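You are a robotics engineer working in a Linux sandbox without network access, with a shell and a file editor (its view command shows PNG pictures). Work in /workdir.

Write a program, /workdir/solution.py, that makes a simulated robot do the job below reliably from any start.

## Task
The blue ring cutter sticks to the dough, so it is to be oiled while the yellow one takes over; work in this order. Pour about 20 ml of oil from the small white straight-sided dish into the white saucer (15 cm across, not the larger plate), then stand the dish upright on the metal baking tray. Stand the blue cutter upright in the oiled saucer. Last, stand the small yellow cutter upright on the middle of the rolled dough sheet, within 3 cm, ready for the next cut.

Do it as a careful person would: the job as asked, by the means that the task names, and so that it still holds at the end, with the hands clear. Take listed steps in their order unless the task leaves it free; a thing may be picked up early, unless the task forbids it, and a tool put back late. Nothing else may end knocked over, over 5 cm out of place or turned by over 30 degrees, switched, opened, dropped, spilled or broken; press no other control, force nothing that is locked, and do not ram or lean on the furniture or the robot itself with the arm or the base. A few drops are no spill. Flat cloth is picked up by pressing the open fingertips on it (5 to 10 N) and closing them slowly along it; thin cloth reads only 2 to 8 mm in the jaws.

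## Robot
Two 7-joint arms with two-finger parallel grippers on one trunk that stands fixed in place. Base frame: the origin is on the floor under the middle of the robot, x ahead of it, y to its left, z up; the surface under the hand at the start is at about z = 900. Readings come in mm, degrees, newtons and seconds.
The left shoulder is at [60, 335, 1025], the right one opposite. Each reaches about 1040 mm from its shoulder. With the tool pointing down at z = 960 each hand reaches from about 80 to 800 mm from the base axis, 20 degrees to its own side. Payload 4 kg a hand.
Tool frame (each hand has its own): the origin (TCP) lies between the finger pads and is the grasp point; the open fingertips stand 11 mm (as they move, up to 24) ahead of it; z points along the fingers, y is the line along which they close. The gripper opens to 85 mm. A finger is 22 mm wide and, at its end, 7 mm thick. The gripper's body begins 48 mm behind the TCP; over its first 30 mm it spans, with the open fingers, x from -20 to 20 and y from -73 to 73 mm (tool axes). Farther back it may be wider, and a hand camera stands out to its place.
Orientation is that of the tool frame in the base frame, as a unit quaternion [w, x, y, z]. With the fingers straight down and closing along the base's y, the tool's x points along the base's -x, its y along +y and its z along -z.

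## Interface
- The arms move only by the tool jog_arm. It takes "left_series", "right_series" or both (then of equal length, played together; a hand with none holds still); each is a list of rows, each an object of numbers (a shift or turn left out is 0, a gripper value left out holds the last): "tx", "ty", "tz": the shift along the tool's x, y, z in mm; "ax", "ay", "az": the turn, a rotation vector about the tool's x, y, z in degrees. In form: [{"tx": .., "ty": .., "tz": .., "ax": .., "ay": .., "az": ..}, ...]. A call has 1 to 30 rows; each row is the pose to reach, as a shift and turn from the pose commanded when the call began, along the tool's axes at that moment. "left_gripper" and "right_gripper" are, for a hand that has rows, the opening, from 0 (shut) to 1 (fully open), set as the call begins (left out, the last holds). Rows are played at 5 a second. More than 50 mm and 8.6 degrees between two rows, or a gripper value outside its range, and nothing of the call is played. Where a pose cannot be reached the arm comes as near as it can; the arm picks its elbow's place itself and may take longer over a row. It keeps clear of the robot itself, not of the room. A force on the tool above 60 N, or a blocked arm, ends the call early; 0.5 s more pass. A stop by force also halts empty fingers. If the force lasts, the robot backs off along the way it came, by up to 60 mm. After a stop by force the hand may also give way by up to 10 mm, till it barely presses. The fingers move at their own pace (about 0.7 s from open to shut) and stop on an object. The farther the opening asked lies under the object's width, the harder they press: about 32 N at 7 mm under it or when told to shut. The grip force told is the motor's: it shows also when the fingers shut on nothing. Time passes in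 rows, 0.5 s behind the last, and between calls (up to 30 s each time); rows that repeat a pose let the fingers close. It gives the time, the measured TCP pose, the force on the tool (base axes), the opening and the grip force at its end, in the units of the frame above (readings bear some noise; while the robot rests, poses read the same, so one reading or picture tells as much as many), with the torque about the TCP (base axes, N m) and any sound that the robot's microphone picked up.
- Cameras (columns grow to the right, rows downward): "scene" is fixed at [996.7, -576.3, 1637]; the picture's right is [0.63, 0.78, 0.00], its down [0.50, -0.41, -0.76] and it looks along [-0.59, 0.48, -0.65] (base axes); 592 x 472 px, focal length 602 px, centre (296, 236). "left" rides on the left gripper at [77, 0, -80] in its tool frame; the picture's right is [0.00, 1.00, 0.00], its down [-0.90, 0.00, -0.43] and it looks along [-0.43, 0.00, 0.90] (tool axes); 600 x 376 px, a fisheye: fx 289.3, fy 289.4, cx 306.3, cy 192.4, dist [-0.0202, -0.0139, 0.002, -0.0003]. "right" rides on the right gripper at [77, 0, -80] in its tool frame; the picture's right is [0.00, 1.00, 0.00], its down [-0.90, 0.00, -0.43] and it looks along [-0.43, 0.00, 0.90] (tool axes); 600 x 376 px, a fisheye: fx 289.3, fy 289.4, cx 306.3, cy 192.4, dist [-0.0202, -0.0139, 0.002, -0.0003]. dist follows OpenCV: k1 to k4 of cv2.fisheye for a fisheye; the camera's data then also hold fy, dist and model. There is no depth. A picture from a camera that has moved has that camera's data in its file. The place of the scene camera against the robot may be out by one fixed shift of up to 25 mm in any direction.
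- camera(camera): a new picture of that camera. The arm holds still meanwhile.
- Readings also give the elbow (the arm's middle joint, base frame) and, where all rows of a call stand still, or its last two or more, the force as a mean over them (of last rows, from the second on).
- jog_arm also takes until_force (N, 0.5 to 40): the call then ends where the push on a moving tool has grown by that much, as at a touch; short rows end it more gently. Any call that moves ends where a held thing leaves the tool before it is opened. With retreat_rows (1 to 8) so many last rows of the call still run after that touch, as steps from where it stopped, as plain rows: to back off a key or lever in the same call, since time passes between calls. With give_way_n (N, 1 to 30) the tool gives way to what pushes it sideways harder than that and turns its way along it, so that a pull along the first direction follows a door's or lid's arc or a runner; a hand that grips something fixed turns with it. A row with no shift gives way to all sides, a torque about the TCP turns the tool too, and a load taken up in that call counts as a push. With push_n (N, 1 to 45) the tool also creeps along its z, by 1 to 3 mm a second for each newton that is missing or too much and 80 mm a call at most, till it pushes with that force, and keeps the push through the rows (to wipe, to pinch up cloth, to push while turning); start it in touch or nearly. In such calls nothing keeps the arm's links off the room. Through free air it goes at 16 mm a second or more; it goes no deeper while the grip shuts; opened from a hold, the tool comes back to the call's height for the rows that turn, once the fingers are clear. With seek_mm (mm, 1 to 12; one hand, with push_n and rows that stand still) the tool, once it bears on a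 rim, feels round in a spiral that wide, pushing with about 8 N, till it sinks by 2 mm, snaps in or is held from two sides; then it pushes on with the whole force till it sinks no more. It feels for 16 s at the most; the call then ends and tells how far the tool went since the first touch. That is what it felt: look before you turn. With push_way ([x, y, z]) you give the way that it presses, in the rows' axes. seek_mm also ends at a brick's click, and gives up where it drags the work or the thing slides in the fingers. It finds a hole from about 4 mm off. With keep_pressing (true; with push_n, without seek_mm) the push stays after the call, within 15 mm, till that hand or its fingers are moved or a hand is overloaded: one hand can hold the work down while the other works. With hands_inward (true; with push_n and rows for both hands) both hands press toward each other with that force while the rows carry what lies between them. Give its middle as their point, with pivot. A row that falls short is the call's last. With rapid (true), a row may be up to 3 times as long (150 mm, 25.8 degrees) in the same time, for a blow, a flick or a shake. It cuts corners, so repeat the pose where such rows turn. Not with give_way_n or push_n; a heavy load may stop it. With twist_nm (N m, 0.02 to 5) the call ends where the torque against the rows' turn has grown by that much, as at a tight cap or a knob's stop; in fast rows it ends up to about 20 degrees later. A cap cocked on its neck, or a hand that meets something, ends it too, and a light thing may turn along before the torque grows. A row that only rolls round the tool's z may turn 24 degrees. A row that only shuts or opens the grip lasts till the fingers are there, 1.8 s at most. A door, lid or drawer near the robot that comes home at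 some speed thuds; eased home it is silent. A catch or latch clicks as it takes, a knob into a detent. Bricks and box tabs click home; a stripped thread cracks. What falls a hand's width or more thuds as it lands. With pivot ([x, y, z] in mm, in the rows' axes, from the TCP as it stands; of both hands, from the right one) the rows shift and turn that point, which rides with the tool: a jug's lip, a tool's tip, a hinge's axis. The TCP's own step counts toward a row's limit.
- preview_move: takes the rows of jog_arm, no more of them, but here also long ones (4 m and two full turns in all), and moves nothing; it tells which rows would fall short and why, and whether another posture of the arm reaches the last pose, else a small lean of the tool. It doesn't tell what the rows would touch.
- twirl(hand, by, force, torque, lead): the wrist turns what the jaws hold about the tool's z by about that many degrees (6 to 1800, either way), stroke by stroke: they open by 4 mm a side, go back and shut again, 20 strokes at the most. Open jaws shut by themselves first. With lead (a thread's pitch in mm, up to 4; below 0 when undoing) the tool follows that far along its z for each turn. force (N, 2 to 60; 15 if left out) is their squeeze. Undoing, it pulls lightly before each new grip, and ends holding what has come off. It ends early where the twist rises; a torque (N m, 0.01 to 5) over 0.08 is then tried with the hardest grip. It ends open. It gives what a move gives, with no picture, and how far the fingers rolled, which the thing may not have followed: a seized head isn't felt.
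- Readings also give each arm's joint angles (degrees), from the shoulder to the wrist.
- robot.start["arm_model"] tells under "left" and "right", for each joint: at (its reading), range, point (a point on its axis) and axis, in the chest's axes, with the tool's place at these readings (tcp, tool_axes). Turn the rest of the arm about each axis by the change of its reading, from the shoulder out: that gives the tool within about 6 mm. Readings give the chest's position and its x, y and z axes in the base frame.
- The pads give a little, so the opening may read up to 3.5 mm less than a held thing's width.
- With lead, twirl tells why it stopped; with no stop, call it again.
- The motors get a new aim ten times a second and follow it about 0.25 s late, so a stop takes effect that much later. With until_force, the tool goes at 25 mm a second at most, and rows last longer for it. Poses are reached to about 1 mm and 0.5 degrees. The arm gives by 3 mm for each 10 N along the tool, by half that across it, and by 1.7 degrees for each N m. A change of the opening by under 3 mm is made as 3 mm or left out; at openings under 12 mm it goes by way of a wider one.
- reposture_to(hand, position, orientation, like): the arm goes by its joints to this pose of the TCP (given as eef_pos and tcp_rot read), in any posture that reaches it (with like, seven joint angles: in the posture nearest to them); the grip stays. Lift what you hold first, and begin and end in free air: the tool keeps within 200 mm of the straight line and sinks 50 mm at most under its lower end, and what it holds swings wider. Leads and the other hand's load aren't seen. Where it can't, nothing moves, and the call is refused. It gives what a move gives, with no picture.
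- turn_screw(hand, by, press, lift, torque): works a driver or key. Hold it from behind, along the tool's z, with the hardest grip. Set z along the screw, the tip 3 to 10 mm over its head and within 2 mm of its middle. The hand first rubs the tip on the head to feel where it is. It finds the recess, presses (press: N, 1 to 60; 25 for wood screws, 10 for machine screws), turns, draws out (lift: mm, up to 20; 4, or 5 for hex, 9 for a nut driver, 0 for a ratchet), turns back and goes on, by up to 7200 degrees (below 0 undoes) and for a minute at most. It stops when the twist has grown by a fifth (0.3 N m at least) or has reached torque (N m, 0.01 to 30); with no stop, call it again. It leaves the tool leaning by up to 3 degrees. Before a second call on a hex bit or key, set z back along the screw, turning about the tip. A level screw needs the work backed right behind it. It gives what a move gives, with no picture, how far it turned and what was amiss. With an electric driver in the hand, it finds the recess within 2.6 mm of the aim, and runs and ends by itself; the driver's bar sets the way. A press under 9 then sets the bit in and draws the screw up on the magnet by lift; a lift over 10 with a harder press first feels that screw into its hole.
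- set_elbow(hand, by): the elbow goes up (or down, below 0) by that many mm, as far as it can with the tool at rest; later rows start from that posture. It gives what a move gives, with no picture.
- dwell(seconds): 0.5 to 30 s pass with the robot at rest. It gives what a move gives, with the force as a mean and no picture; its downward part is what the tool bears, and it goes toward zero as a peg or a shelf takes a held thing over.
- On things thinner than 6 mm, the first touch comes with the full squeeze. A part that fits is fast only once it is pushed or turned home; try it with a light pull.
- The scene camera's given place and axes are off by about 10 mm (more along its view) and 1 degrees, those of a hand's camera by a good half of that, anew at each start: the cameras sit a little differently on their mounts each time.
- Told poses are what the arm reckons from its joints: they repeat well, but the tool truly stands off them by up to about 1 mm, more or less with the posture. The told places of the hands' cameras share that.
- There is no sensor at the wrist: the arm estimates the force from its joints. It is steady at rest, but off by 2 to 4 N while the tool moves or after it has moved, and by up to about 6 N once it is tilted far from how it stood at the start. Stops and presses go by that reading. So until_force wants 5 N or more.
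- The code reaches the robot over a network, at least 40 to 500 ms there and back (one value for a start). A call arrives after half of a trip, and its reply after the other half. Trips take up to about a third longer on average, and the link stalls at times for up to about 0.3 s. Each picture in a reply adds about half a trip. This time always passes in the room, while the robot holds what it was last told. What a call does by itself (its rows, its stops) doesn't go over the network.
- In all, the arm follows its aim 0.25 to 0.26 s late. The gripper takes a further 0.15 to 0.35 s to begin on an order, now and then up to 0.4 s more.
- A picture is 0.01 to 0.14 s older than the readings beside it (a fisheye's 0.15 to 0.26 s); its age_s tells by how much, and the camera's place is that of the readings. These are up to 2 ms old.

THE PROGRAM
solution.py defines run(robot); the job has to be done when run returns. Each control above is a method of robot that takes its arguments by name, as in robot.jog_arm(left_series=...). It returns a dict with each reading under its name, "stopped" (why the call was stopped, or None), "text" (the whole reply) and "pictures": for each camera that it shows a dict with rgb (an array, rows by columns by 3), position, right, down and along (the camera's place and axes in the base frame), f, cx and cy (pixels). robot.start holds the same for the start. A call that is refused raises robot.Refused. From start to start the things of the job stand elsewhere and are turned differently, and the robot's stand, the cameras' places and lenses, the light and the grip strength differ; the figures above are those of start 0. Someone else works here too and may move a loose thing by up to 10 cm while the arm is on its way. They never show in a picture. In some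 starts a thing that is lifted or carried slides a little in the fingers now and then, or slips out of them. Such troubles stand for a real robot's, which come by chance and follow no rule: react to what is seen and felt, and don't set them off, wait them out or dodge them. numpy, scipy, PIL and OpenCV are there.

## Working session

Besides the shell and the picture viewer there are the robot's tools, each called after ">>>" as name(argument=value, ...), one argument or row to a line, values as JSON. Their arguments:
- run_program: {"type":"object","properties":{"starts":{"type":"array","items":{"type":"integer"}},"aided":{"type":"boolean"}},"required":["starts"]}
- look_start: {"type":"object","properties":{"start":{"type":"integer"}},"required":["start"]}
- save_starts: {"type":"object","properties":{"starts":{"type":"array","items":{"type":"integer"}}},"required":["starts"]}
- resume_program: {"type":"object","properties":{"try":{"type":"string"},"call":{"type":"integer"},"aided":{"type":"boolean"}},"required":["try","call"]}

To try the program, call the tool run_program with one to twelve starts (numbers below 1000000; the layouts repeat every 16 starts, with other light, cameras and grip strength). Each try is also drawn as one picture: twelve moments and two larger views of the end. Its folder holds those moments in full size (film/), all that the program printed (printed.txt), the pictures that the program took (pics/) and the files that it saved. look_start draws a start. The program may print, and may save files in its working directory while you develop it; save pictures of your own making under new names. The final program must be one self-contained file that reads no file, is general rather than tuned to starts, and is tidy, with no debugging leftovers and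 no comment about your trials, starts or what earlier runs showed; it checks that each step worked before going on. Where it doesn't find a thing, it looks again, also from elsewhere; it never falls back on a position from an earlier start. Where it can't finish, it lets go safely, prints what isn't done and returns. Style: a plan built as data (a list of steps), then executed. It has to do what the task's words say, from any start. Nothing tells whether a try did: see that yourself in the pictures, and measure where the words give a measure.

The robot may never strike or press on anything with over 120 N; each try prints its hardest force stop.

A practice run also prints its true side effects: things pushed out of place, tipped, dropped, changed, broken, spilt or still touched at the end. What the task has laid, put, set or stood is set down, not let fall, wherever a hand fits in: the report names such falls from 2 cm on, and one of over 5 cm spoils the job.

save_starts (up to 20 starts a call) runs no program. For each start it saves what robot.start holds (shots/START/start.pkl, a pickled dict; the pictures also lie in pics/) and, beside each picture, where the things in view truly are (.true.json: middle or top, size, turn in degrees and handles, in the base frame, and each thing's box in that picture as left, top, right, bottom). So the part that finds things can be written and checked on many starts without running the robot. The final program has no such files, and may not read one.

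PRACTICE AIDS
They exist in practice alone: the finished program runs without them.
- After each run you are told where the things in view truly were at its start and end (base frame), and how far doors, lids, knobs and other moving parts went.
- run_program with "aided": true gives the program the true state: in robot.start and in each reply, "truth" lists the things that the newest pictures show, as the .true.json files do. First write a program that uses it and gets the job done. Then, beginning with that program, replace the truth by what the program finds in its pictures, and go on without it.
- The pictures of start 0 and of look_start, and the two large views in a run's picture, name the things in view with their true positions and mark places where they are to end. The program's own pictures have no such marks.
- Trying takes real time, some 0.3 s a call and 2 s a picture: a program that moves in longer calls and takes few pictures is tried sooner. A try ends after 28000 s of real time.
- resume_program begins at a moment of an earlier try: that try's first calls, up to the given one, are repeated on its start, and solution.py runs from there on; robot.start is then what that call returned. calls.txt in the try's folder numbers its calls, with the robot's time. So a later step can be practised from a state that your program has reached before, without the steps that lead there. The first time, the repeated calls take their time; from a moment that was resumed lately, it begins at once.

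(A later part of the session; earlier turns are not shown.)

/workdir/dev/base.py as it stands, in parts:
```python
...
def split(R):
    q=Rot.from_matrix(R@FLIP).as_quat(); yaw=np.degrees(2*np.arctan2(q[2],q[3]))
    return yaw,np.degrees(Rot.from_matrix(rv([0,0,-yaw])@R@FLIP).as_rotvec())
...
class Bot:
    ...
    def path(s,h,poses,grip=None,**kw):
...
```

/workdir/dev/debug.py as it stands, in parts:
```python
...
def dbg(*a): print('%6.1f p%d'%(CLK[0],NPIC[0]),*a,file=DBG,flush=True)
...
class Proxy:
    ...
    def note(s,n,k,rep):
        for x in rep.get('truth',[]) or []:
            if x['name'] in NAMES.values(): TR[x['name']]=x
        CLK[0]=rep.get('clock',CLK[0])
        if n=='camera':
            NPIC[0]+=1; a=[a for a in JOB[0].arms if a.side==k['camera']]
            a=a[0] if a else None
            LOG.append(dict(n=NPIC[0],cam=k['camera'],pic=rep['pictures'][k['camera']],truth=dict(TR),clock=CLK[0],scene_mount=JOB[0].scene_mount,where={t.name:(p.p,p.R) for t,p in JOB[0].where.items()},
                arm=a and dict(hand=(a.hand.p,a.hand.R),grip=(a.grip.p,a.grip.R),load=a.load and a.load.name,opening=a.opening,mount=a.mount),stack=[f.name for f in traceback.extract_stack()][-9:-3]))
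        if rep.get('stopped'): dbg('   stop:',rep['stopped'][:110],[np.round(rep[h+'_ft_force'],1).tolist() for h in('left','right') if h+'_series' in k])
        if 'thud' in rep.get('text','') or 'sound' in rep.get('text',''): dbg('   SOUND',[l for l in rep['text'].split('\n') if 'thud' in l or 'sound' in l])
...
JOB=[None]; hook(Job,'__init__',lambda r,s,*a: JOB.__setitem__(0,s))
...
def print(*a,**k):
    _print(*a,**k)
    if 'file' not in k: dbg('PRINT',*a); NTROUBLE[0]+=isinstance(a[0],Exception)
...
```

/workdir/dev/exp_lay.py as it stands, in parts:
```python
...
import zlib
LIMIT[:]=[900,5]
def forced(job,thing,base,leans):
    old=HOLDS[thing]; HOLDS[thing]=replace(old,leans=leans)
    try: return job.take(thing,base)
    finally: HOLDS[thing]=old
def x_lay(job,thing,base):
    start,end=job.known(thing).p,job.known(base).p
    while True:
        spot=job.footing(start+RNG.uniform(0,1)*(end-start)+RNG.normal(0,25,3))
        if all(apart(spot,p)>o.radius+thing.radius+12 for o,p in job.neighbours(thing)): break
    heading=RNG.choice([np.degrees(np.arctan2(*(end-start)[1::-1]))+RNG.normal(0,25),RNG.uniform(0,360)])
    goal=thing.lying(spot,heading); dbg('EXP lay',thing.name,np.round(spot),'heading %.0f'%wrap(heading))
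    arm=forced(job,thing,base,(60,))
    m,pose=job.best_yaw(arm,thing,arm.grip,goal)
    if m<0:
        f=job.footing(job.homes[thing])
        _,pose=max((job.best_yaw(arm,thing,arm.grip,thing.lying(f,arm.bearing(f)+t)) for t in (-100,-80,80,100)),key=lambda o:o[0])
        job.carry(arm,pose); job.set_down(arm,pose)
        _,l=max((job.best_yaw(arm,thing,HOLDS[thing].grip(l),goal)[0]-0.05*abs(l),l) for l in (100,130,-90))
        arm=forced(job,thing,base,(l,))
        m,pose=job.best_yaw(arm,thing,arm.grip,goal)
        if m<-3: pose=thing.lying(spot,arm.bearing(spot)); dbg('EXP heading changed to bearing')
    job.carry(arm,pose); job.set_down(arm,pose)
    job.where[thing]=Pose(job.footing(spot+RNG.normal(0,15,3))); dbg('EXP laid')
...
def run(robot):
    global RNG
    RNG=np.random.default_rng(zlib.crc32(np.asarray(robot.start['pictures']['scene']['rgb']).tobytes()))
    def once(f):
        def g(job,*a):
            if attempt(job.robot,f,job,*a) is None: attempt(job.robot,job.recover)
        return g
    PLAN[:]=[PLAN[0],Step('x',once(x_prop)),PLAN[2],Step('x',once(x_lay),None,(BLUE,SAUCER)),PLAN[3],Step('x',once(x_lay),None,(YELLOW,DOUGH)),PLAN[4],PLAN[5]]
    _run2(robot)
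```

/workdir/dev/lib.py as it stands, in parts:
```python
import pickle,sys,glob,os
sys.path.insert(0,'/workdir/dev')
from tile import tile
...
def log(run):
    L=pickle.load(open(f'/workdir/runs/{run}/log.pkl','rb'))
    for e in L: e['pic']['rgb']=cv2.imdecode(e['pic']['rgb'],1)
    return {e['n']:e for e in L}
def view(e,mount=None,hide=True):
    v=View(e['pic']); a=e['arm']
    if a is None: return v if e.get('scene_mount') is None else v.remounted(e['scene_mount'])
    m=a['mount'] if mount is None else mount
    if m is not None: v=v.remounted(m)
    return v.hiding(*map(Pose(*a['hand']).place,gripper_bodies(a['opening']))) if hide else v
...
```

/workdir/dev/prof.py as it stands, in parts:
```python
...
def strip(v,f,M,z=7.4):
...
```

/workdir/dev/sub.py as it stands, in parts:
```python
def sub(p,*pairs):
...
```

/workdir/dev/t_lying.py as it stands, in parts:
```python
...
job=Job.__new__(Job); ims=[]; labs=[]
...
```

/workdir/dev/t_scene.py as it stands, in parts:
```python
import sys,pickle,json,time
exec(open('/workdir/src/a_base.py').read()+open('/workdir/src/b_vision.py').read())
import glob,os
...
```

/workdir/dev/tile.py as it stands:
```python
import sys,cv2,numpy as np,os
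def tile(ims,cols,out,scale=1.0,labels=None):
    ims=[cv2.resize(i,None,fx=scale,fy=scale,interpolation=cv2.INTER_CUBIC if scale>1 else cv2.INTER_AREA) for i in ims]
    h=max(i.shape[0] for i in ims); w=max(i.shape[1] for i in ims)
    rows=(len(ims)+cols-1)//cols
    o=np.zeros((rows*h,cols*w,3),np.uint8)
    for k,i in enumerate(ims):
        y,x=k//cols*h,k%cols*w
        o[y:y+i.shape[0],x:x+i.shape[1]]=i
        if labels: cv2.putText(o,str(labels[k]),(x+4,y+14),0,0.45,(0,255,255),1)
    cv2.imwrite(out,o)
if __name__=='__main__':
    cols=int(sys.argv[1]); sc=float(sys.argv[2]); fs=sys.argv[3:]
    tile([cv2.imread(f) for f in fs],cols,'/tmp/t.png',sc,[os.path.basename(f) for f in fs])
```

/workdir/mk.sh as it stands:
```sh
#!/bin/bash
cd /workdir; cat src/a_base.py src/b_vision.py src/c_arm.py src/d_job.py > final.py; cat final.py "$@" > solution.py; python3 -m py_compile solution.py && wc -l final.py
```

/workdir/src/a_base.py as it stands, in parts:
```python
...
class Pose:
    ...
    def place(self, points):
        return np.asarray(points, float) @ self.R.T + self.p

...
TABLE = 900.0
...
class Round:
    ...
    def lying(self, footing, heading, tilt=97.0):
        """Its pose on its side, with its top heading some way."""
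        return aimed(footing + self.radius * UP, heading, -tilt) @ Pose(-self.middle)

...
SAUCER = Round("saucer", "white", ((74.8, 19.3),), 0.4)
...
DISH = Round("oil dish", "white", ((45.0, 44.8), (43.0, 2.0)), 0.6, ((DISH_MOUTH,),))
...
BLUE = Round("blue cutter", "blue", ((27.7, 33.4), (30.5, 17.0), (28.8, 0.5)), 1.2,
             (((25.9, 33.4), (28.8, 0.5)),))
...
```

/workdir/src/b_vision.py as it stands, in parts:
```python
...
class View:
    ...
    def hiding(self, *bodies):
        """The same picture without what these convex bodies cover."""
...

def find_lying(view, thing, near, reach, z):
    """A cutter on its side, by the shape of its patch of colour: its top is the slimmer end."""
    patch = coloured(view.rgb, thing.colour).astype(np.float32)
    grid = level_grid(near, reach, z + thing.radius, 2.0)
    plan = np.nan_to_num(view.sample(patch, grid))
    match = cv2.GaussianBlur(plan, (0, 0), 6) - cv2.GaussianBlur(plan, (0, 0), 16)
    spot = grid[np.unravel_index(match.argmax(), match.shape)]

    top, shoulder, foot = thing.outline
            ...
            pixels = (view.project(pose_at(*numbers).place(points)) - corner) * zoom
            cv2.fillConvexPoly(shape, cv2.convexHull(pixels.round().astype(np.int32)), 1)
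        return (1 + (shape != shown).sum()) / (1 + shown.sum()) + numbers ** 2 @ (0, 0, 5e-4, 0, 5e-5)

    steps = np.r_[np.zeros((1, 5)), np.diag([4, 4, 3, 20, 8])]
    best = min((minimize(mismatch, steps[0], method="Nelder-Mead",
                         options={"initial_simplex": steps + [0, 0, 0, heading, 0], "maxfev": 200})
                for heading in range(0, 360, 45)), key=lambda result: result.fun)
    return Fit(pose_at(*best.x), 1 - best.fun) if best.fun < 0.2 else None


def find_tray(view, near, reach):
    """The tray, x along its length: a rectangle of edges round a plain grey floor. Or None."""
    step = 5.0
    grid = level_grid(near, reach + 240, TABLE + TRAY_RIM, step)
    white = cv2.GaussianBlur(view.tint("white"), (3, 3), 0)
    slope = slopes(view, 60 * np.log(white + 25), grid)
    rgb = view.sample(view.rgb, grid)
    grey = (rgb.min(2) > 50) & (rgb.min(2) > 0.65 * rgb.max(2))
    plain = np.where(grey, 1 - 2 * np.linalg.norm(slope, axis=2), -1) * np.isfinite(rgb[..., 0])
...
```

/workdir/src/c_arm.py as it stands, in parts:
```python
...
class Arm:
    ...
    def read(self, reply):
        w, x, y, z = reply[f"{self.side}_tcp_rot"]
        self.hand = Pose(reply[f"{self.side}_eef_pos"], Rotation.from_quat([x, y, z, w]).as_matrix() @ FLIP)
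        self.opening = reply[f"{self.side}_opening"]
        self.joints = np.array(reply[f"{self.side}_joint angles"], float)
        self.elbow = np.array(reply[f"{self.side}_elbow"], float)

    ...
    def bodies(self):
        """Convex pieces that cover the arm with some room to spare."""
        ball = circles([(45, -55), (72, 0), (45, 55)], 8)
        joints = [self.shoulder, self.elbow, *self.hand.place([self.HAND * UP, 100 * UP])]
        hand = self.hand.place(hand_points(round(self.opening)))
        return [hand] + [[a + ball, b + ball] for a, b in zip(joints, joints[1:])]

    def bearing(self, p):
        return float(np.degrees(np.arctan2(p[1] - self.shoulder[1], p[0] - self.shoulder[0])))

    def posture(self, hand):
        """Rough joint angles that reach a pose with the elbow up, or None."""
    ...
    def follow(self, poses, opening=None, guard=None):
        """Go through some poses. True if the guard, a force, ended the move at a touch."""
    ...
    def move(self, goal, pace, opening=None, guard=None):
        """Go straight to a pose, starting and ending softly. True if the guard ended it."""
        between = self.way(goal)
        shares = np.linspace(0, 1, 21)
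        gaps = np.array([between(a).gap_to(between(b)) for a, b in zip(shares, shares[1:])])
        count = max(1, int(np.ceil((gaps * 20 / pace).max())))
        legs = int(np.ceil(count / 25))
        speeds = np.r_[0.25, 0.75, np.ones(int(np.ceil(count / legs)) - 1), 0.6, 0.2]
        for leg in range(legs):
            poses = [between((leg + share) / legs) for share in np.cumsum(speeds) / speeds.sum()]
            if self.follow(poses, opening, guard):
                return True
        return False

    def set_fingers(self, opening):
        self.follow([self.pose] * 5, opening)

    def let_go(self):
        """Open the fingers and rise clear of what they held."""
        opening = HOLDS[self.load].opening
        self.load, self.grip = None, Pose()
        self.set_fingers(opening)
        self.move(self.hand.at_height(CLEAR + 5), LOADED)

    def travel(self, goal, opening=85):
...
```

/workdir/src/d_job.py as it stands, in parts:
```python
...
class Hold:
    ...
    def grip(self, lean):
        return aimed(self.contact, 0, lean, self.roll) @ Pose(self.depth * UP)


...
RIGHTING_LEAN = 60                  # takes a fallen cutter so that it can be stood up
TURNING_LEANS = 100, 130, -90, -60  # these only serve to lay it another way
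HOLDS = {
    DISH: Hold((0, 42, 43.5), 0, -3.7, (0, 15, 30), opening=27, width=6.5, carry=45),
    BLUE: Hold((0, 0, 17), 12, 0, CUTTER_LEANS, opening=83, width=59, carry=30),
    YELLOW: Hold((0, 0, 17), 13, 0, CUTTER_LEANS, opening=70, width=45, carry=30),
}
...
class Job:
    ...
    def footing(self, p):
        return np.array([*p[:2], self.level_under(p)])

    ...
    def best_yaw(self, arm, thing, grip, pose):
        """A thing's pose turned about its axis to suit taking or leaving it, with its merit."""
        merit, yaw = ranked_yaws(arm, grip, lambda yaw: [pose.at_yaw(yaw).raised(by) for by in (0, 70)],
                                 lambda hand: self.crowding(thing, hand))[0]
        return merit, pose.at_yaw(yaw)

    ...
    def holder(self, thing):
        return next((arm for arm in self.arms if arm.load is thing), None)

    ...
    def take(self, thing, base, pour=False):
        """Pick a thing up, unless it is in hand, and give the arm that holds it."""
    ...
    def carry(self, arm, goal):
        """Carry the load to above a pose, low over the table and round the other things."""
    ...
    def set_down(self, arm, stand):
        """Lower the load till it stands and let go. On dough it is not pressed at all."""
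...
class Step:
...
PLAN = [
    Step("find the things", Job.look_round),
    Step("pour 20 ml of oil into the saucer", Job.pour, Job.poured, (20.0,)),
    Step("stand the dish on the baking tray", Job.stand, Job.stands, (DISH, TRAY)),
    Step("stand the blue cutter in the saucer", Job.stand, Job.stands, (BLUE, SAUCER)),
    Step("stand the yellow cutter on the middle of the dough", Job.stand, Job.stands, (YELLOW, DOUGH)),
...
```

```bash
cd /workdir && cat > /tmp/e3.py <<'EOF'
import sys; sys.path.insert(0,'dev')
from sub import sub
sub('src/c_arm.py',
 ('''            if self.follow(poses, opening, guard):
                return True
        return False
''','''            if self.follow(poses, opening, guard):
                return True
            if guard is None:
                self.raise_elbow()
        return False

    def raise_elbow(self):
        """Bring the elbow back up if it has swung out and down."""
        q = self.posture(self.hand)
        sag = 0 if q is None else self.shoulder[2] + self.UPPER * np.cos(np.radians(q[1])) - self.elbow[2]
        if sag > 50:
            with contextlib.suppress(self.robot.Refused):
                self.read(self.robot.set_elbow(hand=self.side, by=float(sag)))
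'''))
sub('dev/exp_lay.py',
 (('def forced(','def x_lay'),
'''def forced(job,thing,base,leans):
    global RIGHTING_LEAN,TURNING_LEANS
    old=HOLDS[thing],RIGHTING_LEAN,TURNING_LEANS; HOLDS[thing]=replace(old[0],leans=leans); RIGHTING_LEAN,TURNING_LEANS=leans[0],()
    try: return job.take(thing,SAUCER)
    except Trouble:
        if job.holder(thing): return job.holder(thing)
        raise
    finally: HOLDS[thing],RIGHTING_LEAN,TURNING_LEANS=old
'''),
 ('''        f=job.footing(job.homes[thing])
        _,pose=max((job.best_yaw(arm,thing,arm.grip,thing.lying(f,arm.bearing(f)+t)) for t in (-100,-80,80,100)),key=lambda o:o[0])
        job.carry(arm,pose); job.set_down(arm,pose)
        _,l=max((job.best_yaw(arm,thing,HOLDS[thing].grip(l),goal)[0]-0.05*abs(l),l) for l in (100,130,-90))
''','''        f=job.footing(job.homes[DISH]); G=HOLDS[thing].grip
        _,l=max((job.best_yaw(arm,thing,G(l),goal)[0]-0.05*abs(l),l) for l in (100,130,-90))
        _,t=max((min(job.best_yaw(arm,thing,g,thing.lying(f,t))[0] for g in (arm.grip,G(l))),t) for t in range(0,360,20))
        pose=job.best_yaw(arm,thing,arm.grip,thing.lying(f,t))[1]
        job.carry(arm,pose); job.set_down(arm,pose)
'''),
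 ('LIMIT[:]=[900,5]','LIMIT[:]=[1100,9]'),
 ("Step('x',once(x_prop)),PLAN[2]","PLAN[2]"),
)
sub('dev/debug.py',
 ("        if rep.get('stopped'):","        if n=='set_elbow': dbg('   ELBOW',k,np.round(rep[k['hand']+'_joint angles']),np.round(rep[k['hand']+'_elbow']),rep['text'][:100].replace('\\n',' '))\n        if rep.get('stopped'):"),
 ("scene_mount=JOB[0].scene_mount,","scene_mount=JOB[0].scene_mount,bodies=[b for x in JOB[0].arms for b in x.bodies()] if not a else None,"),
)
sub('dev/lib.py',("    if a is None: return v if","    if a is None and e.get('bodies'): v=v.hiding(*e['bodies'])\n    if a is None: return v if"))
EOF
python3 /tmp/e3.py && ./mk.sh dev/debug.py dev/exp_lay.py && python3 dev/t_lying.py 019_start54 019_start45 2>&1 | tail
```

```text
1459 final.py
019_start54 41 blue err [ 0.  0. -1.] tilt 99/98 0.7s [0]
019_start54 43 blue err [ 0.  0. -1.] tilt 99/98 0.7s [0]
019_start54 62 yell err [-1.  0.  2.] tilt 99/98 0.6s [0]
019_start45 66 blue err [ 3.  1. -3.] tilt 111/111 0.7s [0]
```

>>> run_program(
  starts=[55,56,57,58,59,60,61,62],
  aided=true,
)

```text
start 55: the program ran to its end; ended at 411 s after 177 calls; force stops 0; side effects: none; picture: runs/020_start55/film.png
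truly, at the start (base frame, mm): oil dish middle [459.0, 12.0, 923.0], turned 89.0 degrees; saucer middle [457.0, -142.0, 910.0], turned 91.0 degrees; baking tray middle [405.0, 270.0, 909.0], turned -90.0 degrees; round dough cutter middle [652.0, -132.0, 925.0], turned -83.0 degrees; small dough cutter middle [473.0, -291.0, 917.0], turned -109.0 degrees; dough sheet middle [739.0, -166.0, 904.0]; dough scrap middle [602.0, -245.0, 904.0]; dough round middle [624.0, -204.0, 906.0]
truly, at the end (base frame, mm): oil dish middle [405.0, 266.0, 927.0], turned -173.0 degrees; saucer middle [457.0, -142.0, 910.0], turned 91.0 degrees; baking tray middle [405.0, 270.0, 909.0], turned -90.0 degrees; round dough cutter middle [456.0, -142.0, 923.0], turned -76.0 degrees; small dough cutter middle [744.0, -164.0, 925.0], turned 19.0 degrees; dough sheet middle [739.0, -166.0, 904.0]; large dough cutter middle [610.0, -750.0, 917.0], turned -40.0 degrees; top left chest drawer middle [498.0, 525.0, 780.0], slid to 0.0 (shut 0.0, open 475.0)
truly, parts that move: top left chest drawer slides from 0 (shut) to 475 (open) mm: 0 at the start, 0 to 0 on the way, 0 at the end
the oil dish stands 5 mm from the baking tray's middle, tilted by 1 degrees
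no arm can take the blue cutter where it has to go
the blue cutter stands 2 mm from the saucer's middle, tilted by 1 degrees
the yellow cutter has fallen over and is first stood up again
the yellow cutter has fallen over and is first stood up again
the yellow cutter stands 1 mm from the dough sheet's middle, tilted by 0 degrees

start 56: the program ran to its end; ended at 445 s after 212 calls; force stops 0; side effects: none; picture: runs/020_start56/film.png
truly, at the start (base frame, mm): oil dish middle [480.0, -23.0, 923.0], turned 65.0 degrees; saucer middle [431.0, -249.0, 910.0], turned 134.0 degrees; baking tray middle [411.0, 271.0, 909.0], turned 89.0 degrees; round dough cutter middle [702.0, -182.0, 925.0], turned -83.0 degrees; small dough cutter middle [497.0, -608.0, 917.0], turned -56.0 degrees; dough sheet middle [789.0, -216.0, 904.0]; dough scrap middle [652.0, -295.0, 904.0]; dough round middle [674.0, -254.0, 906.0]; dough round middle [684.0, -314.0, 905.0]
truly, at the end (base frame, mm): oil dish middle [374.0, 224.0, 927.0], turned 101.0 degrees; saucer middle [431.0, -249.0, 910.0], turned 134.0 degrees; baking tray middle [411.0, 271.0, 909.0], turned 89.0 degrees; round dough cutter middle [430.0, -251.0, 923.0], turned -49.0 degrees; small dough cutter middle [791.0, -213.0, 925.0], turned -38.0 degrees; dough sheet middle [789.0, -216.0, 905.0]; large dough cutter middle [660.0, -800.0, 917.0], turned -40.0 degrees
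the oil dish stands 58 mm from the baking tray's middle, tilted by 2 degrees
the blue cutter has fallen over and is first stood up again
the blue cutter stands 2 mm from the saucer's middle, tilted by 0 degrees
the yellow cutter has fallen over and is first stood up again
the yellow cutter stands 4 mm from the dough sheet's middle, tilted by 0 degrees

start 57: the program ran to its end; ended at 389 s after 164 calls; force stops 0; side effects: cutter small tipped; cutter small is still touched; picture: runs/020_start57/film.png
truly, at the start (base frame, mm): oil dish middle [582.0, 86.0, 923.0], turned -9.0 degrees; saucer middle [443.0, -124.0, 910.0], turned -85.0 degrees; baking tray middle [505.0, 370.0, 909.0], turned -90.0 degrees; round dough cutter middle [752.0, -32.0, 925.0], turned -83.0 degrees; small dough cutter middle [602.0, -417.0, 917.0], turned -87.0 degrees; dough sheet middle [839.0, -66.0, 904.0]; dough scrap middle [702.0, -145.0, 904.0]; dough round middle [734.0, -164.0, 905.0]; dough round middle [724.0, -104.0, 906.0]
truly, at the end (base frame, mm): oil dish middle [505.0, 373.0, 927.0], turned 21.0 degrees; saucer middle [443.0, -124.0, 910.0], turned -85.0 degrees; baking tray middle [505.0, 370.0, 909.0], turned -90.0 degrees; round dough cutter middle [444.0, -124.0, 923.0], turned -125.0 degrees; small dough cutter middle [664.0, -112.0, 987.0], turned 100.0 degrees; dough sheet middle [840.0, -63.0, 904.0]; dough scrap middle [703.0, -144.0, 904.0]; dough round middle [724.0, -102.0, 905.0]; dough round middle [734.0, -163.0, 905.0]; silicone baking mat middle [900.0, -50.0, 900.0], its own corners [[649.0, 299.0, 900.0], [648.0, -399.0, 900.0], [1151.0, -400.0, 900.0], [1152.0, 300.0, 900.0]], 99% lying open; large dough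 cutter middle [710.0, -650.0, 917.0], turned -40.0 degrees; artificial mandarin plant middle [1019.0, -317.0, 1019.0], turned -40.0 degrees
truly, parts that move: top left chest drawer slides from 0 (shut) to 475 (open) mm: 0 at the start, 0 to 0 on the way, 0 at the end; second left chest drawer slides from 0 (shut) to 475 (open) mm: 0 at the start, 0 to 0 on the way, 0 at the end
the oil dish stands 14 mm from the baking tray's middle, tilted by 1 degrees
the blue cutter has fallen over and is first stood up again
the blue cutter stands 1 mm from the saucer's middle, tilted by 1 degrees
the left arm stopped in row 4 (left hand): the arm was blocked; the commanded pose is now the measured one
the left arm stopped in row 4 (left hand): the arm was blocked (hand on something outside); the commanded pose is now the measured one
the dough sheet is out of the left arm's reach
the left arm stopped in row 5 (left hand): the arm was blocked (hand on something outside); the commanded pose is now the measured one
the dough sheet is out of the left arm's reach
the left arm stopped in row 5 (left hand): the arm was blocked (hand on something outside); the commanded pose is now the measured one
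the dough sheet is out of the left arm's reach
the left arm stopped in row 5 (left hand): the arm was blocked (hand on something outside); the commanded pose is now the measured one
the dough sheet is out of the left arm's reach
ABORTED (practice limit)

start 58: the program ran to its end; ended at 591 s after 249 calls; force stops 0; side effects: none; picture: runs/020_start58/film.png
truly, at the start (base frame, mm): oil dish middle [337.0, 34.0, 923.0], turned -5.0 degrees; saucer middle [330.0, -272.0, 910.0], turned 176.0 degrees; baking tray middle [405.0, 320.0, 909.0], turned -90.0 degrees; round dough cutter middle [652.0, -82.0, 925.0], turned -83.0 degrees; small dough cutter middle [465.0, -286.0, 917.0], turned 135.0 degrees; dough sheet middle [739.0, -116.0, 904.0]; dough scrap middle [602.0, -195.0, 904.0]; dough round middle [634.0, -214.0, 905.0]; dough round middle [624.0, -154.0, 906.0]
truly, at the end (base frame, mm): oil dish middle [403.0, 322.0, 927.0], turned 42.0 degrees; saucer middle [330.0, -272.0, 910.0], turned 176.0 degrees; baking tray middle [405.0, 320.0, 909.0], turned -90.0 degrees; round dough cutter middle [330.0, -271.0, 923.0], turned -32.0 degrees; small dough cutter middle [739.0, -116.0, 925.0], turned -59.0 degrees; dough sheet middle [739.0, -115.0, 904.0]; large dough cutter middle [610.0, -700.0, 917.0], turned -40.0 degrees
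the oil dish stands 1 mm from the baking tray's middle, tilted by 1 degrees
the blue cutter has fallen over and is first stood up again
the blue cutter stands 1 mm from the saucer's middle, tilted by 1 degrees
the right arm has no room to change its posture
the yellow cutter has fallen over and is first stood up again
the yellow cutter stands 3 mm from the dough sheet's middle, tilted by 1 degrees

start 59: the program ran to its end; ended at 517 s after 239 calls; force stops 0; side effects: none; picture: runs/020_start59/film.png
truly, at the start (base frame, mm): oil dish middle [550.0, 27.0, 923.0], turned -95.0 degrees; saucer middle [500.0, -110.0, 910.0], turned -90.0 degrees; baking tray middle [505.0, 320.0, 909.0], turned -90.0 degrees; round dough cutter middle [752.0, -82.0, 925.0], turned -83.0 degrees; small dough cutter middle [442.0, -233.0, 917.0], turned 150.0 degrees; dough sheet middle [839.0, -116.0, 904.0]; dough round middle [724.0, -154.0, 906.0]; dough scrap middle [702.0, -195.0, 904.0]
truly, at the end (base frame, mm): oil dish middle [497.0, 317.0, 927.0], turned -66.0 degrees; saucer middle [500.0, -110.0, 910.0], turned -90.0 degrees; baking tray middle [505.0, 320.0, 909.0], turned -90.0 degrees; round dough cutter middle [500.0, -110.0, 923.0], turned -106.0 degrees; small dough cutter middle [843.0, -114.0, 925.0], turned 123.0 degrees; dough sheet middle [839.0, -116.0, 904.0]; large dough cutter middle [710.0, -700.0, 917.0], turned -40.0 degrees
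the oil dish stands 9 mm from the baking tray's middle, tilted by 2 degrees
the blue cutter has fallen over and is first stood up again
the blue cutter stands 1 mm from the saucer's middle, tilted by 1 degrees
the yellow cutter has fallen over and is first stood up again
the yellow cutter has fallen over and is first stood up again
the yellow cutter stands 1 mm from the dough sheet's middle, tilted by 1 degrees

start 60: the program ran to its end; ended at 551 s after 254 calls; force stops 0; side effects: none; picture: runs/020_start60/film.png
truly, at the start (base frame, mm): oil dish middle [540.0, 56.0, 923.0], turned 165.0 degrees; saucer middle [434.0, -100.0, 910.0], turned -98.0 degrees; baking tray middle [505.0, 320.0, 909.0], turned -90.0 degrees; round dough cutter middle [752.0, -82.0, 925.0], turned -83.0 degrees; small dough cutter middle [613.0, -125.0, 917.0], turned 86.0 degrees; dough sheet middle [839.0, -116.0, 904.0]; dough scrap middle [702.0, -195.0, 904.0]; dough round middle [724.0, -154.0, 906.0]; dough round middle [734.0, -214.0, 905.0]
truly, at the end (base frame, mm): oil dish middle [507.0, 320.0, 927.0], turned -169.0 degrees; saucer middle [434.0, -100.0, 910.0], turned -98.0 degrees; baking tray middle [505.0, 320.0, 909.0], turned -90.0 degrees; round dough cutter middle [434.0, -98.0, 923.0], turned 41.0 degrees; small dough cutter middle [842.0, -112.0, 925.0], turned 160.0 degrees; dough sheet middle [839.0, -116.0, 904.0]; large dough cutter middle [710.0, -700.0, 917.0], turned -40.0 degrees
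truly, parts that move: top left chest drawer slides from 0 (shut) to 475 (open) mm: 0 at the start, 0 to 0 on the way, 0 at the end; second left chest drawer slides from 0 (shut) to 475 (open) mm: 0 at the start, 0 to 0 on the way, 0 at the end
the oil dish stands 2 mm from the baking tray's middle, tilted by 1 degrees
the blue cutter has fallen over and is first stood up again
the blue cutter has fallen over and is first stood up again
the blue cutter stands 2 mm from the saucer's middle, tilted by 2 degrees
the yellow cutter has fallen over and is first stood up again
the yellow cutter has fallen over and is first stood up again
the yellow cutter stands 1 mm from the dough sheet's middle, tilted by 1 degrees

start 61: the program ran to its end; ended at 411 s after 160 calls; force stops 0; side effects: cutter small tipped; cutter small is still touched; baking sheet is still touched; picture: runs/020_start61/film.png
truly, at the start (base frame, mm): oil dish middle [406.0, -94.0, 923.0], turned -167.0 degrees; saucer middle [571.0, -238.0, 910.0], turned -88.0 degrees; baking tray middle [489.0, 266.0, 909.0], turned 93.0 degrees; round dough cutter middle [752.0, -182.0, 925.0], turned -83.0 degrees; small dough cutter middle [405.0, -277.0, 917.0], turned -103.0 degrees; dough sheet middle [839.0, -216.0, 904.0]; dough scrap middle [702.0, -295.0, 904.0]; dough round middle [724.0, -254.0, 906.0]
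truly, at the end (base frame, mm): oil dish middle [485.0, 263.0, 927.0], turned -126.0 degrees; saucer middle [571.0, -238.0, 910.0], turned -88.0 degrees; baking tray middle [490.0, 265.0, 909.0], turned 93.0 degrees; round dough cutter middle [572.0, -235.0, 923.0], turned -169.0 degrees; small dough cutter middle [592.0, -89.0, 976.0], turned -43.0 degrees; dough sheet middle [839.0, -216.0, 904.0]; dough round middle [725.0, -256.0, 905.0]; dough scrap middle [703.0, -295.0, 904.0]; dough round middle [734.0, -314.0, 905.0]; silicone baking mat middle [900.0, -200.0, 900.0], its own corners [[649.0, 150.0, 900.0], [648.0, -550.0, 900.0], [1151.0, -550.0, 900.0], [1152.0, 150.0, 900.0]], 99% lying open; rolling pin middle [880.0, 240.0, 928.0], turned 2.0 degrees
truly, parts that move: left table cupboard door turns from 0 (shut) to 108 (open) degrees: 0 at the start, 0 to 0 on the way, 0 at the end
the oil dish stands 5 mm from the baking tray's middle, tilted by 1 degrees
the blue cutter has fallen over and is first stood up again
the blue cutter stands 3 mm from the saucer's middle, tilted by 0 degrees
the left arm stopped in row 26 (left hand): the arm was blocked (forearm on something outside); the commanded pose is now the measured one
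the left arm stopped in row 6 (left hand): the arm was blocked (forearm on something outside); the commanded pose is now the measured one
the dough sheet is out of the left arm's reach
the left arm stopped in row 5 (left hand): the arm was blocked (forearm on something outside); the commanded pose is now the measured one
the dough sheet is out of the left arm's reach
the left arm stopped in row 5 (left hand): the arm was blocked (forearm on something outside); the commanded pose is now the measured one
the dough sheet is out of the left arm's reach
the left arm stopped in row 5 (left hand): the arm was blocked (forearm on something outside); the commanded pose is now the measured one
the dough sheet is out of the left arm's reach
ABORTED (practice limit)

start 62: the program ran to its end; ended at 550 s after 223 calls; force stops 0; side effects: cutter tipped; picture: runs/020_start62/film.png
truly, at the start (base frame, mm): oil dish middle [432.0, -46.0, 923.0], turned 74.0 degrees; saucer middle [527.0, -247.0, 910.0], turned 90.0 degrees; baking tray middle [505.0, 220.0, 909.0], turned -90.0 degrees; round dough cutter middle [752.0, -182.0, 925.0], turned -83.0 degrees; small dough cutter middle [422.0, -505.0, 917.0], turned -114.0 degrees; dough sheet middle [839.0, -216.0, 904.0]
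truly, at the end (base frame, mm): oil dish middle [504.0, 216.0, 927.0], turned 107.0 degrees; saucer middle [527.0, -247.0, 910.0], turned 90.0 degrees; baking tray middle [505.0, 220.0, 909.0], turned -90.0 degrees; round dough cutter middle [433.0, -52.0, 930.0], turned -124.0 degrees; small dough cutter middle [422.0, -505.0, 917.0], turned -114.0 degrees; dough sheet middle [839.0, -216.0, 904.0]
the oil dish stands 1 mm from the baking tray's middle, tilted by 1 degrees
the blue cutter cannot be seen clearly
the blue cutter cannot be seen clearly
the blue cutter cannot be seen clearly
the blue cutter cannot be seen clearly
the blue cutter cannot be seen clearly
the blue cutter cannot be seen clearly
the blue cutter cannot be seen clearly
the blue cutter cannot be seen clearly
not done: stand the blue cutter in the saucer
not done: x
not done: stand the yellow cutter on the middle of the dough
not done: see that all stands in its place
```

```bash
cd /workdir; f(){ grep -v "inhand\|scene NONE" runs/020_start$1/debug.txt | cut -c1-190; }; echo 57; f 57 | sed -n '/EXP lay yellow/,$p' | head -22; echo 61; f 61 | sed -n '/EXP lay yellow/,$p' | head -20; echo 62; f 62 | sed -n '/EXP lay blue/,$p' | head -32; echo 58;  f 58 | grep -B6 -A3 "no room"; grep -h ELBOW runs/020*/debug.txt | cut -c1-200 | head -30
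```

```text
57
 247.6 p44 EXP lay yellow cutter [ 717. -285.  900.] heading -150
 247.6 p45 choose yellow cutter right lean 60 yaw-b 50
 259.4 p45    ELBOW {'hand': 'left', 'by': 53.94532901851926} [114. -18. 144.  73.  11.  92.  83.] [ 127.  438. 1426.] clock: 259.4 left_eef_pos: [396.8, 598.3, 1131.2] left_tcp_rot: [-0.001
 267.0 p45 UNTWIST left [-38.  16.   1.  72.  -0.  92.  90.]
 273.4 p46 find saucer hand [ 444. -125.  882.] sup 1.00 seen 1.00 err [  1.   -0.5 -18.1] tilt 0.0/0
 291.5 p50 calib sup 1.00 [  1.93   1.29 -18.13  -0.09  -0.48  -0.13] err [ 0.6 -0.5 -0. ] tilt 0.0/0
 300.8 p50    ELBOW {'hand': 'right', 'by': 56.84205920669865} [-53.  32. -18. 107. -68.  54. 127.] [ 188. -507. 1385.] clock: 300.8 left_eef_pos: [399.5, 600.5, 1190.1] left_tcp_rot: [0.001
 300.8 p51 find yellow cutter hand [ 603. -417.  902.] sup 1.00 seen 0.94 err [ 0.9 -0.4  1.8] tilt 0.8/0
 308.1 p52 find yellow cutter hand [ 604. -417.  901.] sup 1.00 seen 0.89 err [ 2.4 -0.5  0.5] tilt 0.7/0
 311.2 p52 fingers 0 -> 46.1 z 923.9 q [-53.  42. -20. 109. -74.  48. 142.]
 324.4 p54 carried to [597.  83. 926.] yaw-b 120 ease 54 q [63. 42. 16. 70. 28. 56. 96.]
 337.6 p57 fingers 70 -> 69.9 z 933.5 q [63. 45. 16. 73. 29. 52. 93.]
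 345.2 p59 find yellow cutter hand [597.  78. 928.] sup 0.97 seen 1.00 err [ 0.7 -0.2  1.9] tilt 99.1/98
 345.2 p59 choose yellow cutter left lean -90 yaw-b 0
 365.0 p59 fingers 0 -> 46.4 z 937.9 q [ 25.  36.  -7.  78.  14.  59. -18.]
 368.4 p61 EXP heading changed to bearing
 376.0 p61    ELBOW {'hand': 'left', 'by': 63.988647298055184} [ 50.  57.  16. 111. -10. -76. -12.] [ 291.   63. 1254.] clock: 376.0 left_eef_pos: [648.0, -100.2, 960.4] left_tcp_rot: [0.205
 377.4 p61    stop: stopped in row 4 (left hand): the arm was blocked; the commanded pose is now the measured one [[1.4, 0.1, -2.5]]
 377.4 p61 PRINT the left arm stopped in row 4 (left hand): the arm was blocked; the commanded pose is now the measured one
 380.1 p61    stop: stopped in row 4 (left hand): the arm was blocked (hand on something outside); the commanded pose is now the m [[1.0, -0.7, 0.3]]
 380.1 p61 PRINT the left arm stopped in row 4 (left hand): the arm was blocked (hand on something outside); the commanded pose is now the measured one
 380.1 p61 PRINT the dough sheet is out of the left arm's reach
61
 312.3 p49 EXP lay yellow cutter [ 761. -194.  908.] heading 63
 312.3 p50 choose yellow cutter left lean 60 yaw-b -30
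 325.1 p51 find yellow cutter hand [ 406. -277.  900.] sup 1.00 seen 0.96 err [1.  0.7 0.2] tilt 1.0/0
 332.7 p52 find yellow cutter hand [ 406. -276.  900.] sup 1.00 seen 0.94 err [ 0.8  0.8 -0.3] tilt 0.6/0
 336.2 p52 fingers 0 -> 46.2 z 923.6 q [  25.   48.  -30.   99. -102.   23.  147.]
 350.9 p54 carried to [ 394. -103.  926.] yaw-b 90 ease 36 q [ 39.  42.  17.  72. -46.  87. -53.]
 360.8 p56    stop: stopped in row 12 (left hand): the force on the tool changed by as much as was asked; the commanded pose now l [[-0.4, 1.0, 1.6]]
 364.0 p57 fingers 70 -> 69.9 z 934.2 q [ 39.  44.  16.  75. -46.  83. -50.]
 371.6 p59 find yellow cutter hand [ 399. -104.  927.] sup 0.93 seen 1.00 err [1.8 2.1 1.5] tilt 98.2/98
 371.6 p59 choose yellow cutter left lean -90 yaw-b -90
 387.9 p59 fingers 0 -> 46.2 z 937.3 q [ 37.  37. -14.  77.   0.  64.  91.]
 391.6 p61 EXP heading changed to bearing
 398.2 p61    stop: stopped in row 26 (left hand): the arm was blocked (forearm on something outside); the commanded pose is now t [[-1.1, 0.6, 6.4]]
 398.2 p61 PRINT the left arm stopped in row 26 (left hand): the arm was blocked (forearm on something outside); the commanded pose is now the measured one
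 401.6 p61    stop: stopped in row 6 (left hand): the arm was blocked (forearm on something outside); the commanded pose is now th [[-1.0, -0.8, -0.3]]
 401.6 p61 PRINT the left arm stopped in row 6 (left hand): the arm was blocked (forearm on something outside); the commanded pose is now the measured one
 401.6 p61 PRINT the dough sheet is out of the left arm's reach
 404.8 p61    stop: stopped in row 5 (left hand): the arm was blocked (forearm on something outside); the commanded pose is now th [[-0.9, -0.2, -1.9]]
 404.8 p61 PRINT the left arm stopped in row 5 (left hand): the arm was blocked (forearm on something outside); the commanded pose is now the measured one
 404.8 p61 PRINT the dough sheet is out of the left arm's reach
62
 117.3 p23 EXP lay blue cutter [ 679. -180.  900.] heading 52
 117.3 p24 choose blue cutter right lean 60 yaw-b 30
 127.4 p25 find blue cutter hand [ 752. -180.  910.] sup 0.99 seen 0.96 err [0.5 1.9 1.7] tilt 1.4/0
 133.9 p26 find blue cutter hand [ 753. -180.  910.] sup 1.00 seen 0.94 err [1.1 2.3 1.7] tilt 1.1/0
 136.7 p26 fingers 0 -> 60.0 z 931.3 q [  -9.   44.   -7.   97. -102.   36.  137.]
 148.3 p28 carried to [420. -38. 933.] yaw-b -80 ease 28 q [ 27.  39.  18.  76. -38.  94. -42.]
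 156.4 p30    stop: stopped in row 11 (right hand): the force on the tool changed by as much as was asked; the commanded pose now  [[-0.4, 1.6, 3.0]]
 159.0 p31 fingers 83 -> 82.9 z 939.0 q [ 27.  42.  18.  79. -39.  89. -40.]
 165.3 p33 find blue cutter hand NONE
 178.9 p35 find blue cutter hand [419. -40. 934.] sup 0.96 seen 1.00 err [-0.6  1.   1.3] tilt 98.8/98
 178.9 p35 SEARCHED blue cutter
 181.9 p36 find blue cutter hand NONE
 194.9 p38 find blue cutter hand [420. -41. 933.] sup 0.96 seen 1.00 err [-0.2  0.9  0.8] tilt 99.0/98
 194.9 p38 SEARCHED blue cutter
 197.9 p39 find blue cutter hand NONE
 210.9 p41 find blue cutter hand [420. -40. 934.] sup 0.96 seen 1.00 err [-0.4  0.9  1.2] tilt 98.8/98
 210.9 p41 SEARCHED blue cutter
 210.9 p41 PRINT the blue cutter cannot be seen clearly
 214.9 p43 find blue cutter hand NONE
 228.2 p45 find blue cutter hand [420. -40. 934.] sup 0.96 seen 1.00 err [-0.2  1.   1.3] tilt 99.0/98
 228.2 p45 SEARCHED blue cutter
 231.1 p46 find blue cutter hand NONE
 243.7 p48 find blue cutter hand [420. -40. 934.] sup 0.96 seen 1.00 err [-0.4  1.3  1.1] tilt 99.2/98
 243.7 p48 SEARCHED blue cutter
 246.6 p49 find blue cutter hand NONE
 259.4 p51 find blue cutter hand [420. -40. 933.] sup 0.96 seen 1.00 err [-0.2  1.   0.1] tilt 98.8/98
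 259.4 p51 SEARCHED blue cutter
 259.4 p51 PRINT the blue cutter cannot be seen clearly
 263.0 p53 find blue cutter hand NONE
 275.6 p55 find blue cutter hand [419. -40. 934.] sup 0.96 seen 1.00 err [-0.5  1.2  1.5] tilt 98.7/98
 275.6 p55 SEARCHED blue cutter
 278.5 p56 find blue cutter hand NONE
58
 433.0 p75 choose yellow cutter right lean 20 yaw-b 50
 444.9 p76 find dough sheet hand [ 738. -113.  900.] sup 0.93 seen 1.00 err [-0.6  2.9]
 444.9 p76 choose yellow cutter right lean 20 yaw-b 50
 448.5 p77 find yellow cutter hand [ 500. -214.  928.] sup 0.96 seen 1.00 err [-1.7  1.8  2. ] tilt 99.5/98
 451.8 p78 find yellow cutter hand [ 499. -214.  928.] sup 0.95 seen 1.00 err [-1.9  1.8  1.8] tilt 99.8/98
 451.8 p78 choose yellow cutter right lean 60 yaw-b -140
 458.8 p78 PRINT the right arm has no room to change its posture
 458.8 p79 choose yellow cutter right lean 60 yaw-b -140
 465.0 p79    ELBOW {'hand': 'right', 'by': 116.9001689893123} [  49.   56.  100.   48.  110.  -99. -175.] [ 299.  -73. 1257.] clock: 465.0 left_eef_pos: [398.0, 600.4, 1186.9] left_tcp_rot:
 469.9 p79    ELBOW {'hand': 'right', 'by': 105.68989087453792} [  64.   27.   77.   74.  153.  -99. -175.] [ 156. -155. 1396.] clock: 469.9 left_eef_pos: [398.1, 600.4, 1186.8] left_tcp_rot
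 347.1 p58    ELBOW {'hand': 'right', 'by': 131.87279008306018} [-16.  39. -16. 105. -85.  41. 134.] [ 310. -409. 1354.] clock: 347.1 left_eef_pos: [399.9, 600.2, 1189.8] left_tcp_rot: [0.0, 0.899, -0
 118.8 p19    ELBOW {'hand': 'right', 'by': 83.08881017872523} [-16.  32. -15. 104. -92.  34. 128.] [ 273. -397. 1381.] clock: 118.8 left_eef_pos: [399.2, 599.7, 1190.5] left_tcp_rot: [-0.002, 0.9, -0
 291.6 p50    ELBOW {'hand': 'right', 'by': 53.33075955493723} [ 23.  46.  25.  55. -20.  72.  11.] [ 345. -216. 1312.] clock: 291.6 left_eef_pos: [396.8, 599.6, 1187.7] left_tcp_rot: [0.0, 0.901, -0.
 387.1 p70    ELBOW {'hand': 'right', 'by': 104.08743611450836} [-42.  55. -62. 104. -36.  -1.  93.] [ 308. -567. 1268.] clock: 387.1 left_eef_pos: [396.8, 599.6, 1187.8] left_tcp_rot: [0.0, 0.901, -0
 403.2 p73    ELBOW {'hand': 'right', 'by': 62.744109422780184} [-14.  32. -13. 102. -88.  34. 122.] [ 274. -390. 1382.] clock: 403.2 left_eef_pos: [396.7, 599.6, 1187.8] left_tcp_rot: [0.0, 0.901, -0
 194.0 p31    ELBOW {'hand': 'left', 'by': 96.06932002994381} [  3.  53. -16.  69. -58.  40.  99.] [ 394.  317. 1281.] clock: 194.0 left_eef_pos: [749.3, -19.3, 955.3] left_tcp_rot: [0.26, 0.731, -0.4
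 259.4 p45    ELBOW {'hand': 'left', 'by': 53.94532901851926} [114. -18. 144.  73.  11.  92.  83.] [ 127.  438. 1426.] clock: 259.4 left_eef_pos: [396.8, 598.3, 1131.2] left_tcp_rot: [-0.001, 0.901, -
 300.8 p50    ELBOW {'hand': 'right', 'by': 56.84205920669865} [-53.  32. -18. 107. -68.  54. 127.] [ 188. -507. 1385.] clock: 300.8 left_eef_pos: [399.5, 600.5, 1190.1] left_tcp_rot: [0.001, 0.9, -0.
 376.0 p61    ELBOW {'hand': 'left', 'by': 63.988647298055184} [ 50.  57.  16. 111. -10. -76. -12.] [ 291.   63. 1254.] clock: 376.0 left_eef_pos: [648.0, -100.2, 960.4] left_tcp_rot: [0.205, 0.675, -
 151.1 p27    ELBOW {'hand': 'left', 'by': 58.517666332956196} [ 10.  44. -14.  93. -93.  31. 129.] [ 346.  286. 1330.] clock: 151.1 left_eef_pos: [649.0, -73.7, 952.9] left_tcp_rot: [0.269, 0.73, -0.
 284.9 p46    ELBOW {'hand': 'right', 'by': 75.82269145451687} [  0.  36.  -4. 109.  75. -40. -38.] [ 310. -335. 1363.] clock: 284.9 left_eef_pos: [398.6, 599.7, 1190.1] left_tcp_rot: [-0.001, 0.9, -0
 465.0 p79    ELBOW {'hand': 'right', 'by': 116.9001689893123} [  49.   56.  100.   48.  110.  -99. -175.] [ 299.  -73. 1257.] clock: 465.0 left_eef_pos: [398.0, 600.4, 1186.9] left_tcp_rot: [0.001, 0
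 469.9 p79    ELBOW {'hand': 'right', 'by': 105.68989087453792} [  64.   27.   77.   74.  153.  -99. -175.] [ 156. -155. 1396.] clock: 469.9 left_eef_pos: [398.1, 600.4, 1186.8] left_tcp_rot: [0.001, 
 526.3 p83    ELBOW {'hand': 'right', 'by': 73.25566737627287} [ 80.  49.  63. 109.  -7.   1. -45.] [ 124.  -16. 1298.] clock: 526.3 left_eef_pos: [398.1, 600.6, 1186.9] left_tcp_rot: [0.001, 0.9, -0.
 544.7 p86    ELBOW {'hand': 'right', 'by': 66.86756032028688} [  56.   30.   22.  105.   81.   29. -116.] [ 182. -157. 1388.] clock: 544.7 left_eef_pos: [398.1, 600.6, 1186.9] left_tcp_rot: [0.001, 0
 478.7 p84    ELBOW {'hand': 'right', 'by': 52.81396598807919} [ 67.  30.  30.  84.   9.  48. -52.] [ 150. -133. 1386.] clock: 478.7 left_eef_pos: [399.4, 599.9, 1189.5] left_tcp_rot: [-0.001, 0.901, 
 245.8 p43    ELBOW {'hand': 'right', 'by': 123.06311672055926} [  6.  38. -12. 106. -86.  44. 136.] [ 314. -307. 1360.] clock: 245.8 left_eef_pos: [400.8, 600.5, 1187.6] left_tcp_rot: [0.002, 0.9, -0
 322.9 p60    ELBOW {'hand': 'left', 'by': 72.7301101893404} [ 13.  43. -16.  95. -94.  30. 130.] [ 340.  270. 1333.] clock: 322.9 left_eef_pos: [607.9, -115.8, 953.7] left_tcp_rot: [0.286, 0.714, -0.
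 254.5 p36    ELBOW {'hand': 'right', 'by': 72.40423408433344} [  40.   41.   19.   96.   90.   28. -127.] [ 277. -155. 1340.] clock: 254.5 left_eef_pos: [400.0, 599.6, 1190.9] left_tcp_rot: [0.002, 0
```

```bash
cd /workdir && python3 dev/lib.py 020_start62 3 0.8 33 35 36; grep -h "calib" runs/*/debug.txt | grep -o "\[[^]]*\]" | python3 -c "
import sys,numpy as np
A=np.array([[float(x) for x in l.strip('[]\n').split()] for l in sys.stdin if len(l.strip('[]\n').split())==6]); A=np.unique(A.round(0),axis=0); print(len(A),A.std(0).round(2),A.min(0),A.max(0))"
python3 - <<'EOF'
import sys; sys.path.insert(0,'/workdir/dev')
import lib; from lib import *
src=open('/workdir/src/b_vision.py').read()
i=src.index('def find_lying'); j=src.index('def find_tray')
exec(src[i:j].replace("if best.fun < 0.2 else None","if globals().update(SH=shown,PATCH=patch) is None else 0"))
L=log('020_start62')
for n in (33,35,36):
    e=L[n]; v=view(e); c=np.array(e['truth']['round dough cutter']['centre'],float)
    f=find_lying(v,BLUE,c,130,TABLE); print(n,f.support,f.pose.place(BLUE.middle)-c,f.pose.tilt); cv2.imwrite(f'/tmp/sh{n}.png',SH.astype(np.uint8)*255)
tile([cv2.imread(f'/tmp/sh{n}.png') for n in (33,35,36)],3,'/tmp/u.png',0.7,['a','b','c'])
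EOF
```

```text
83 [3.2  3.31 5.99 0.52 0.49 0.4 ] [ -7.  -8. -18.  -1.  -1.  -1.] [ 8.  6. 13.  1.  1.  1.]
33 0.5675414037770378 [59.10566587 42.07414084 -3.39923169] 92.0863614359513
35 0.9598564891933672 [-0.88897242  1.06897849  0.73936422] 99.20170024108886
36 0.360855388279958 [62.84641635 31.9227075  -4.07120027] 99.8027613774811
```

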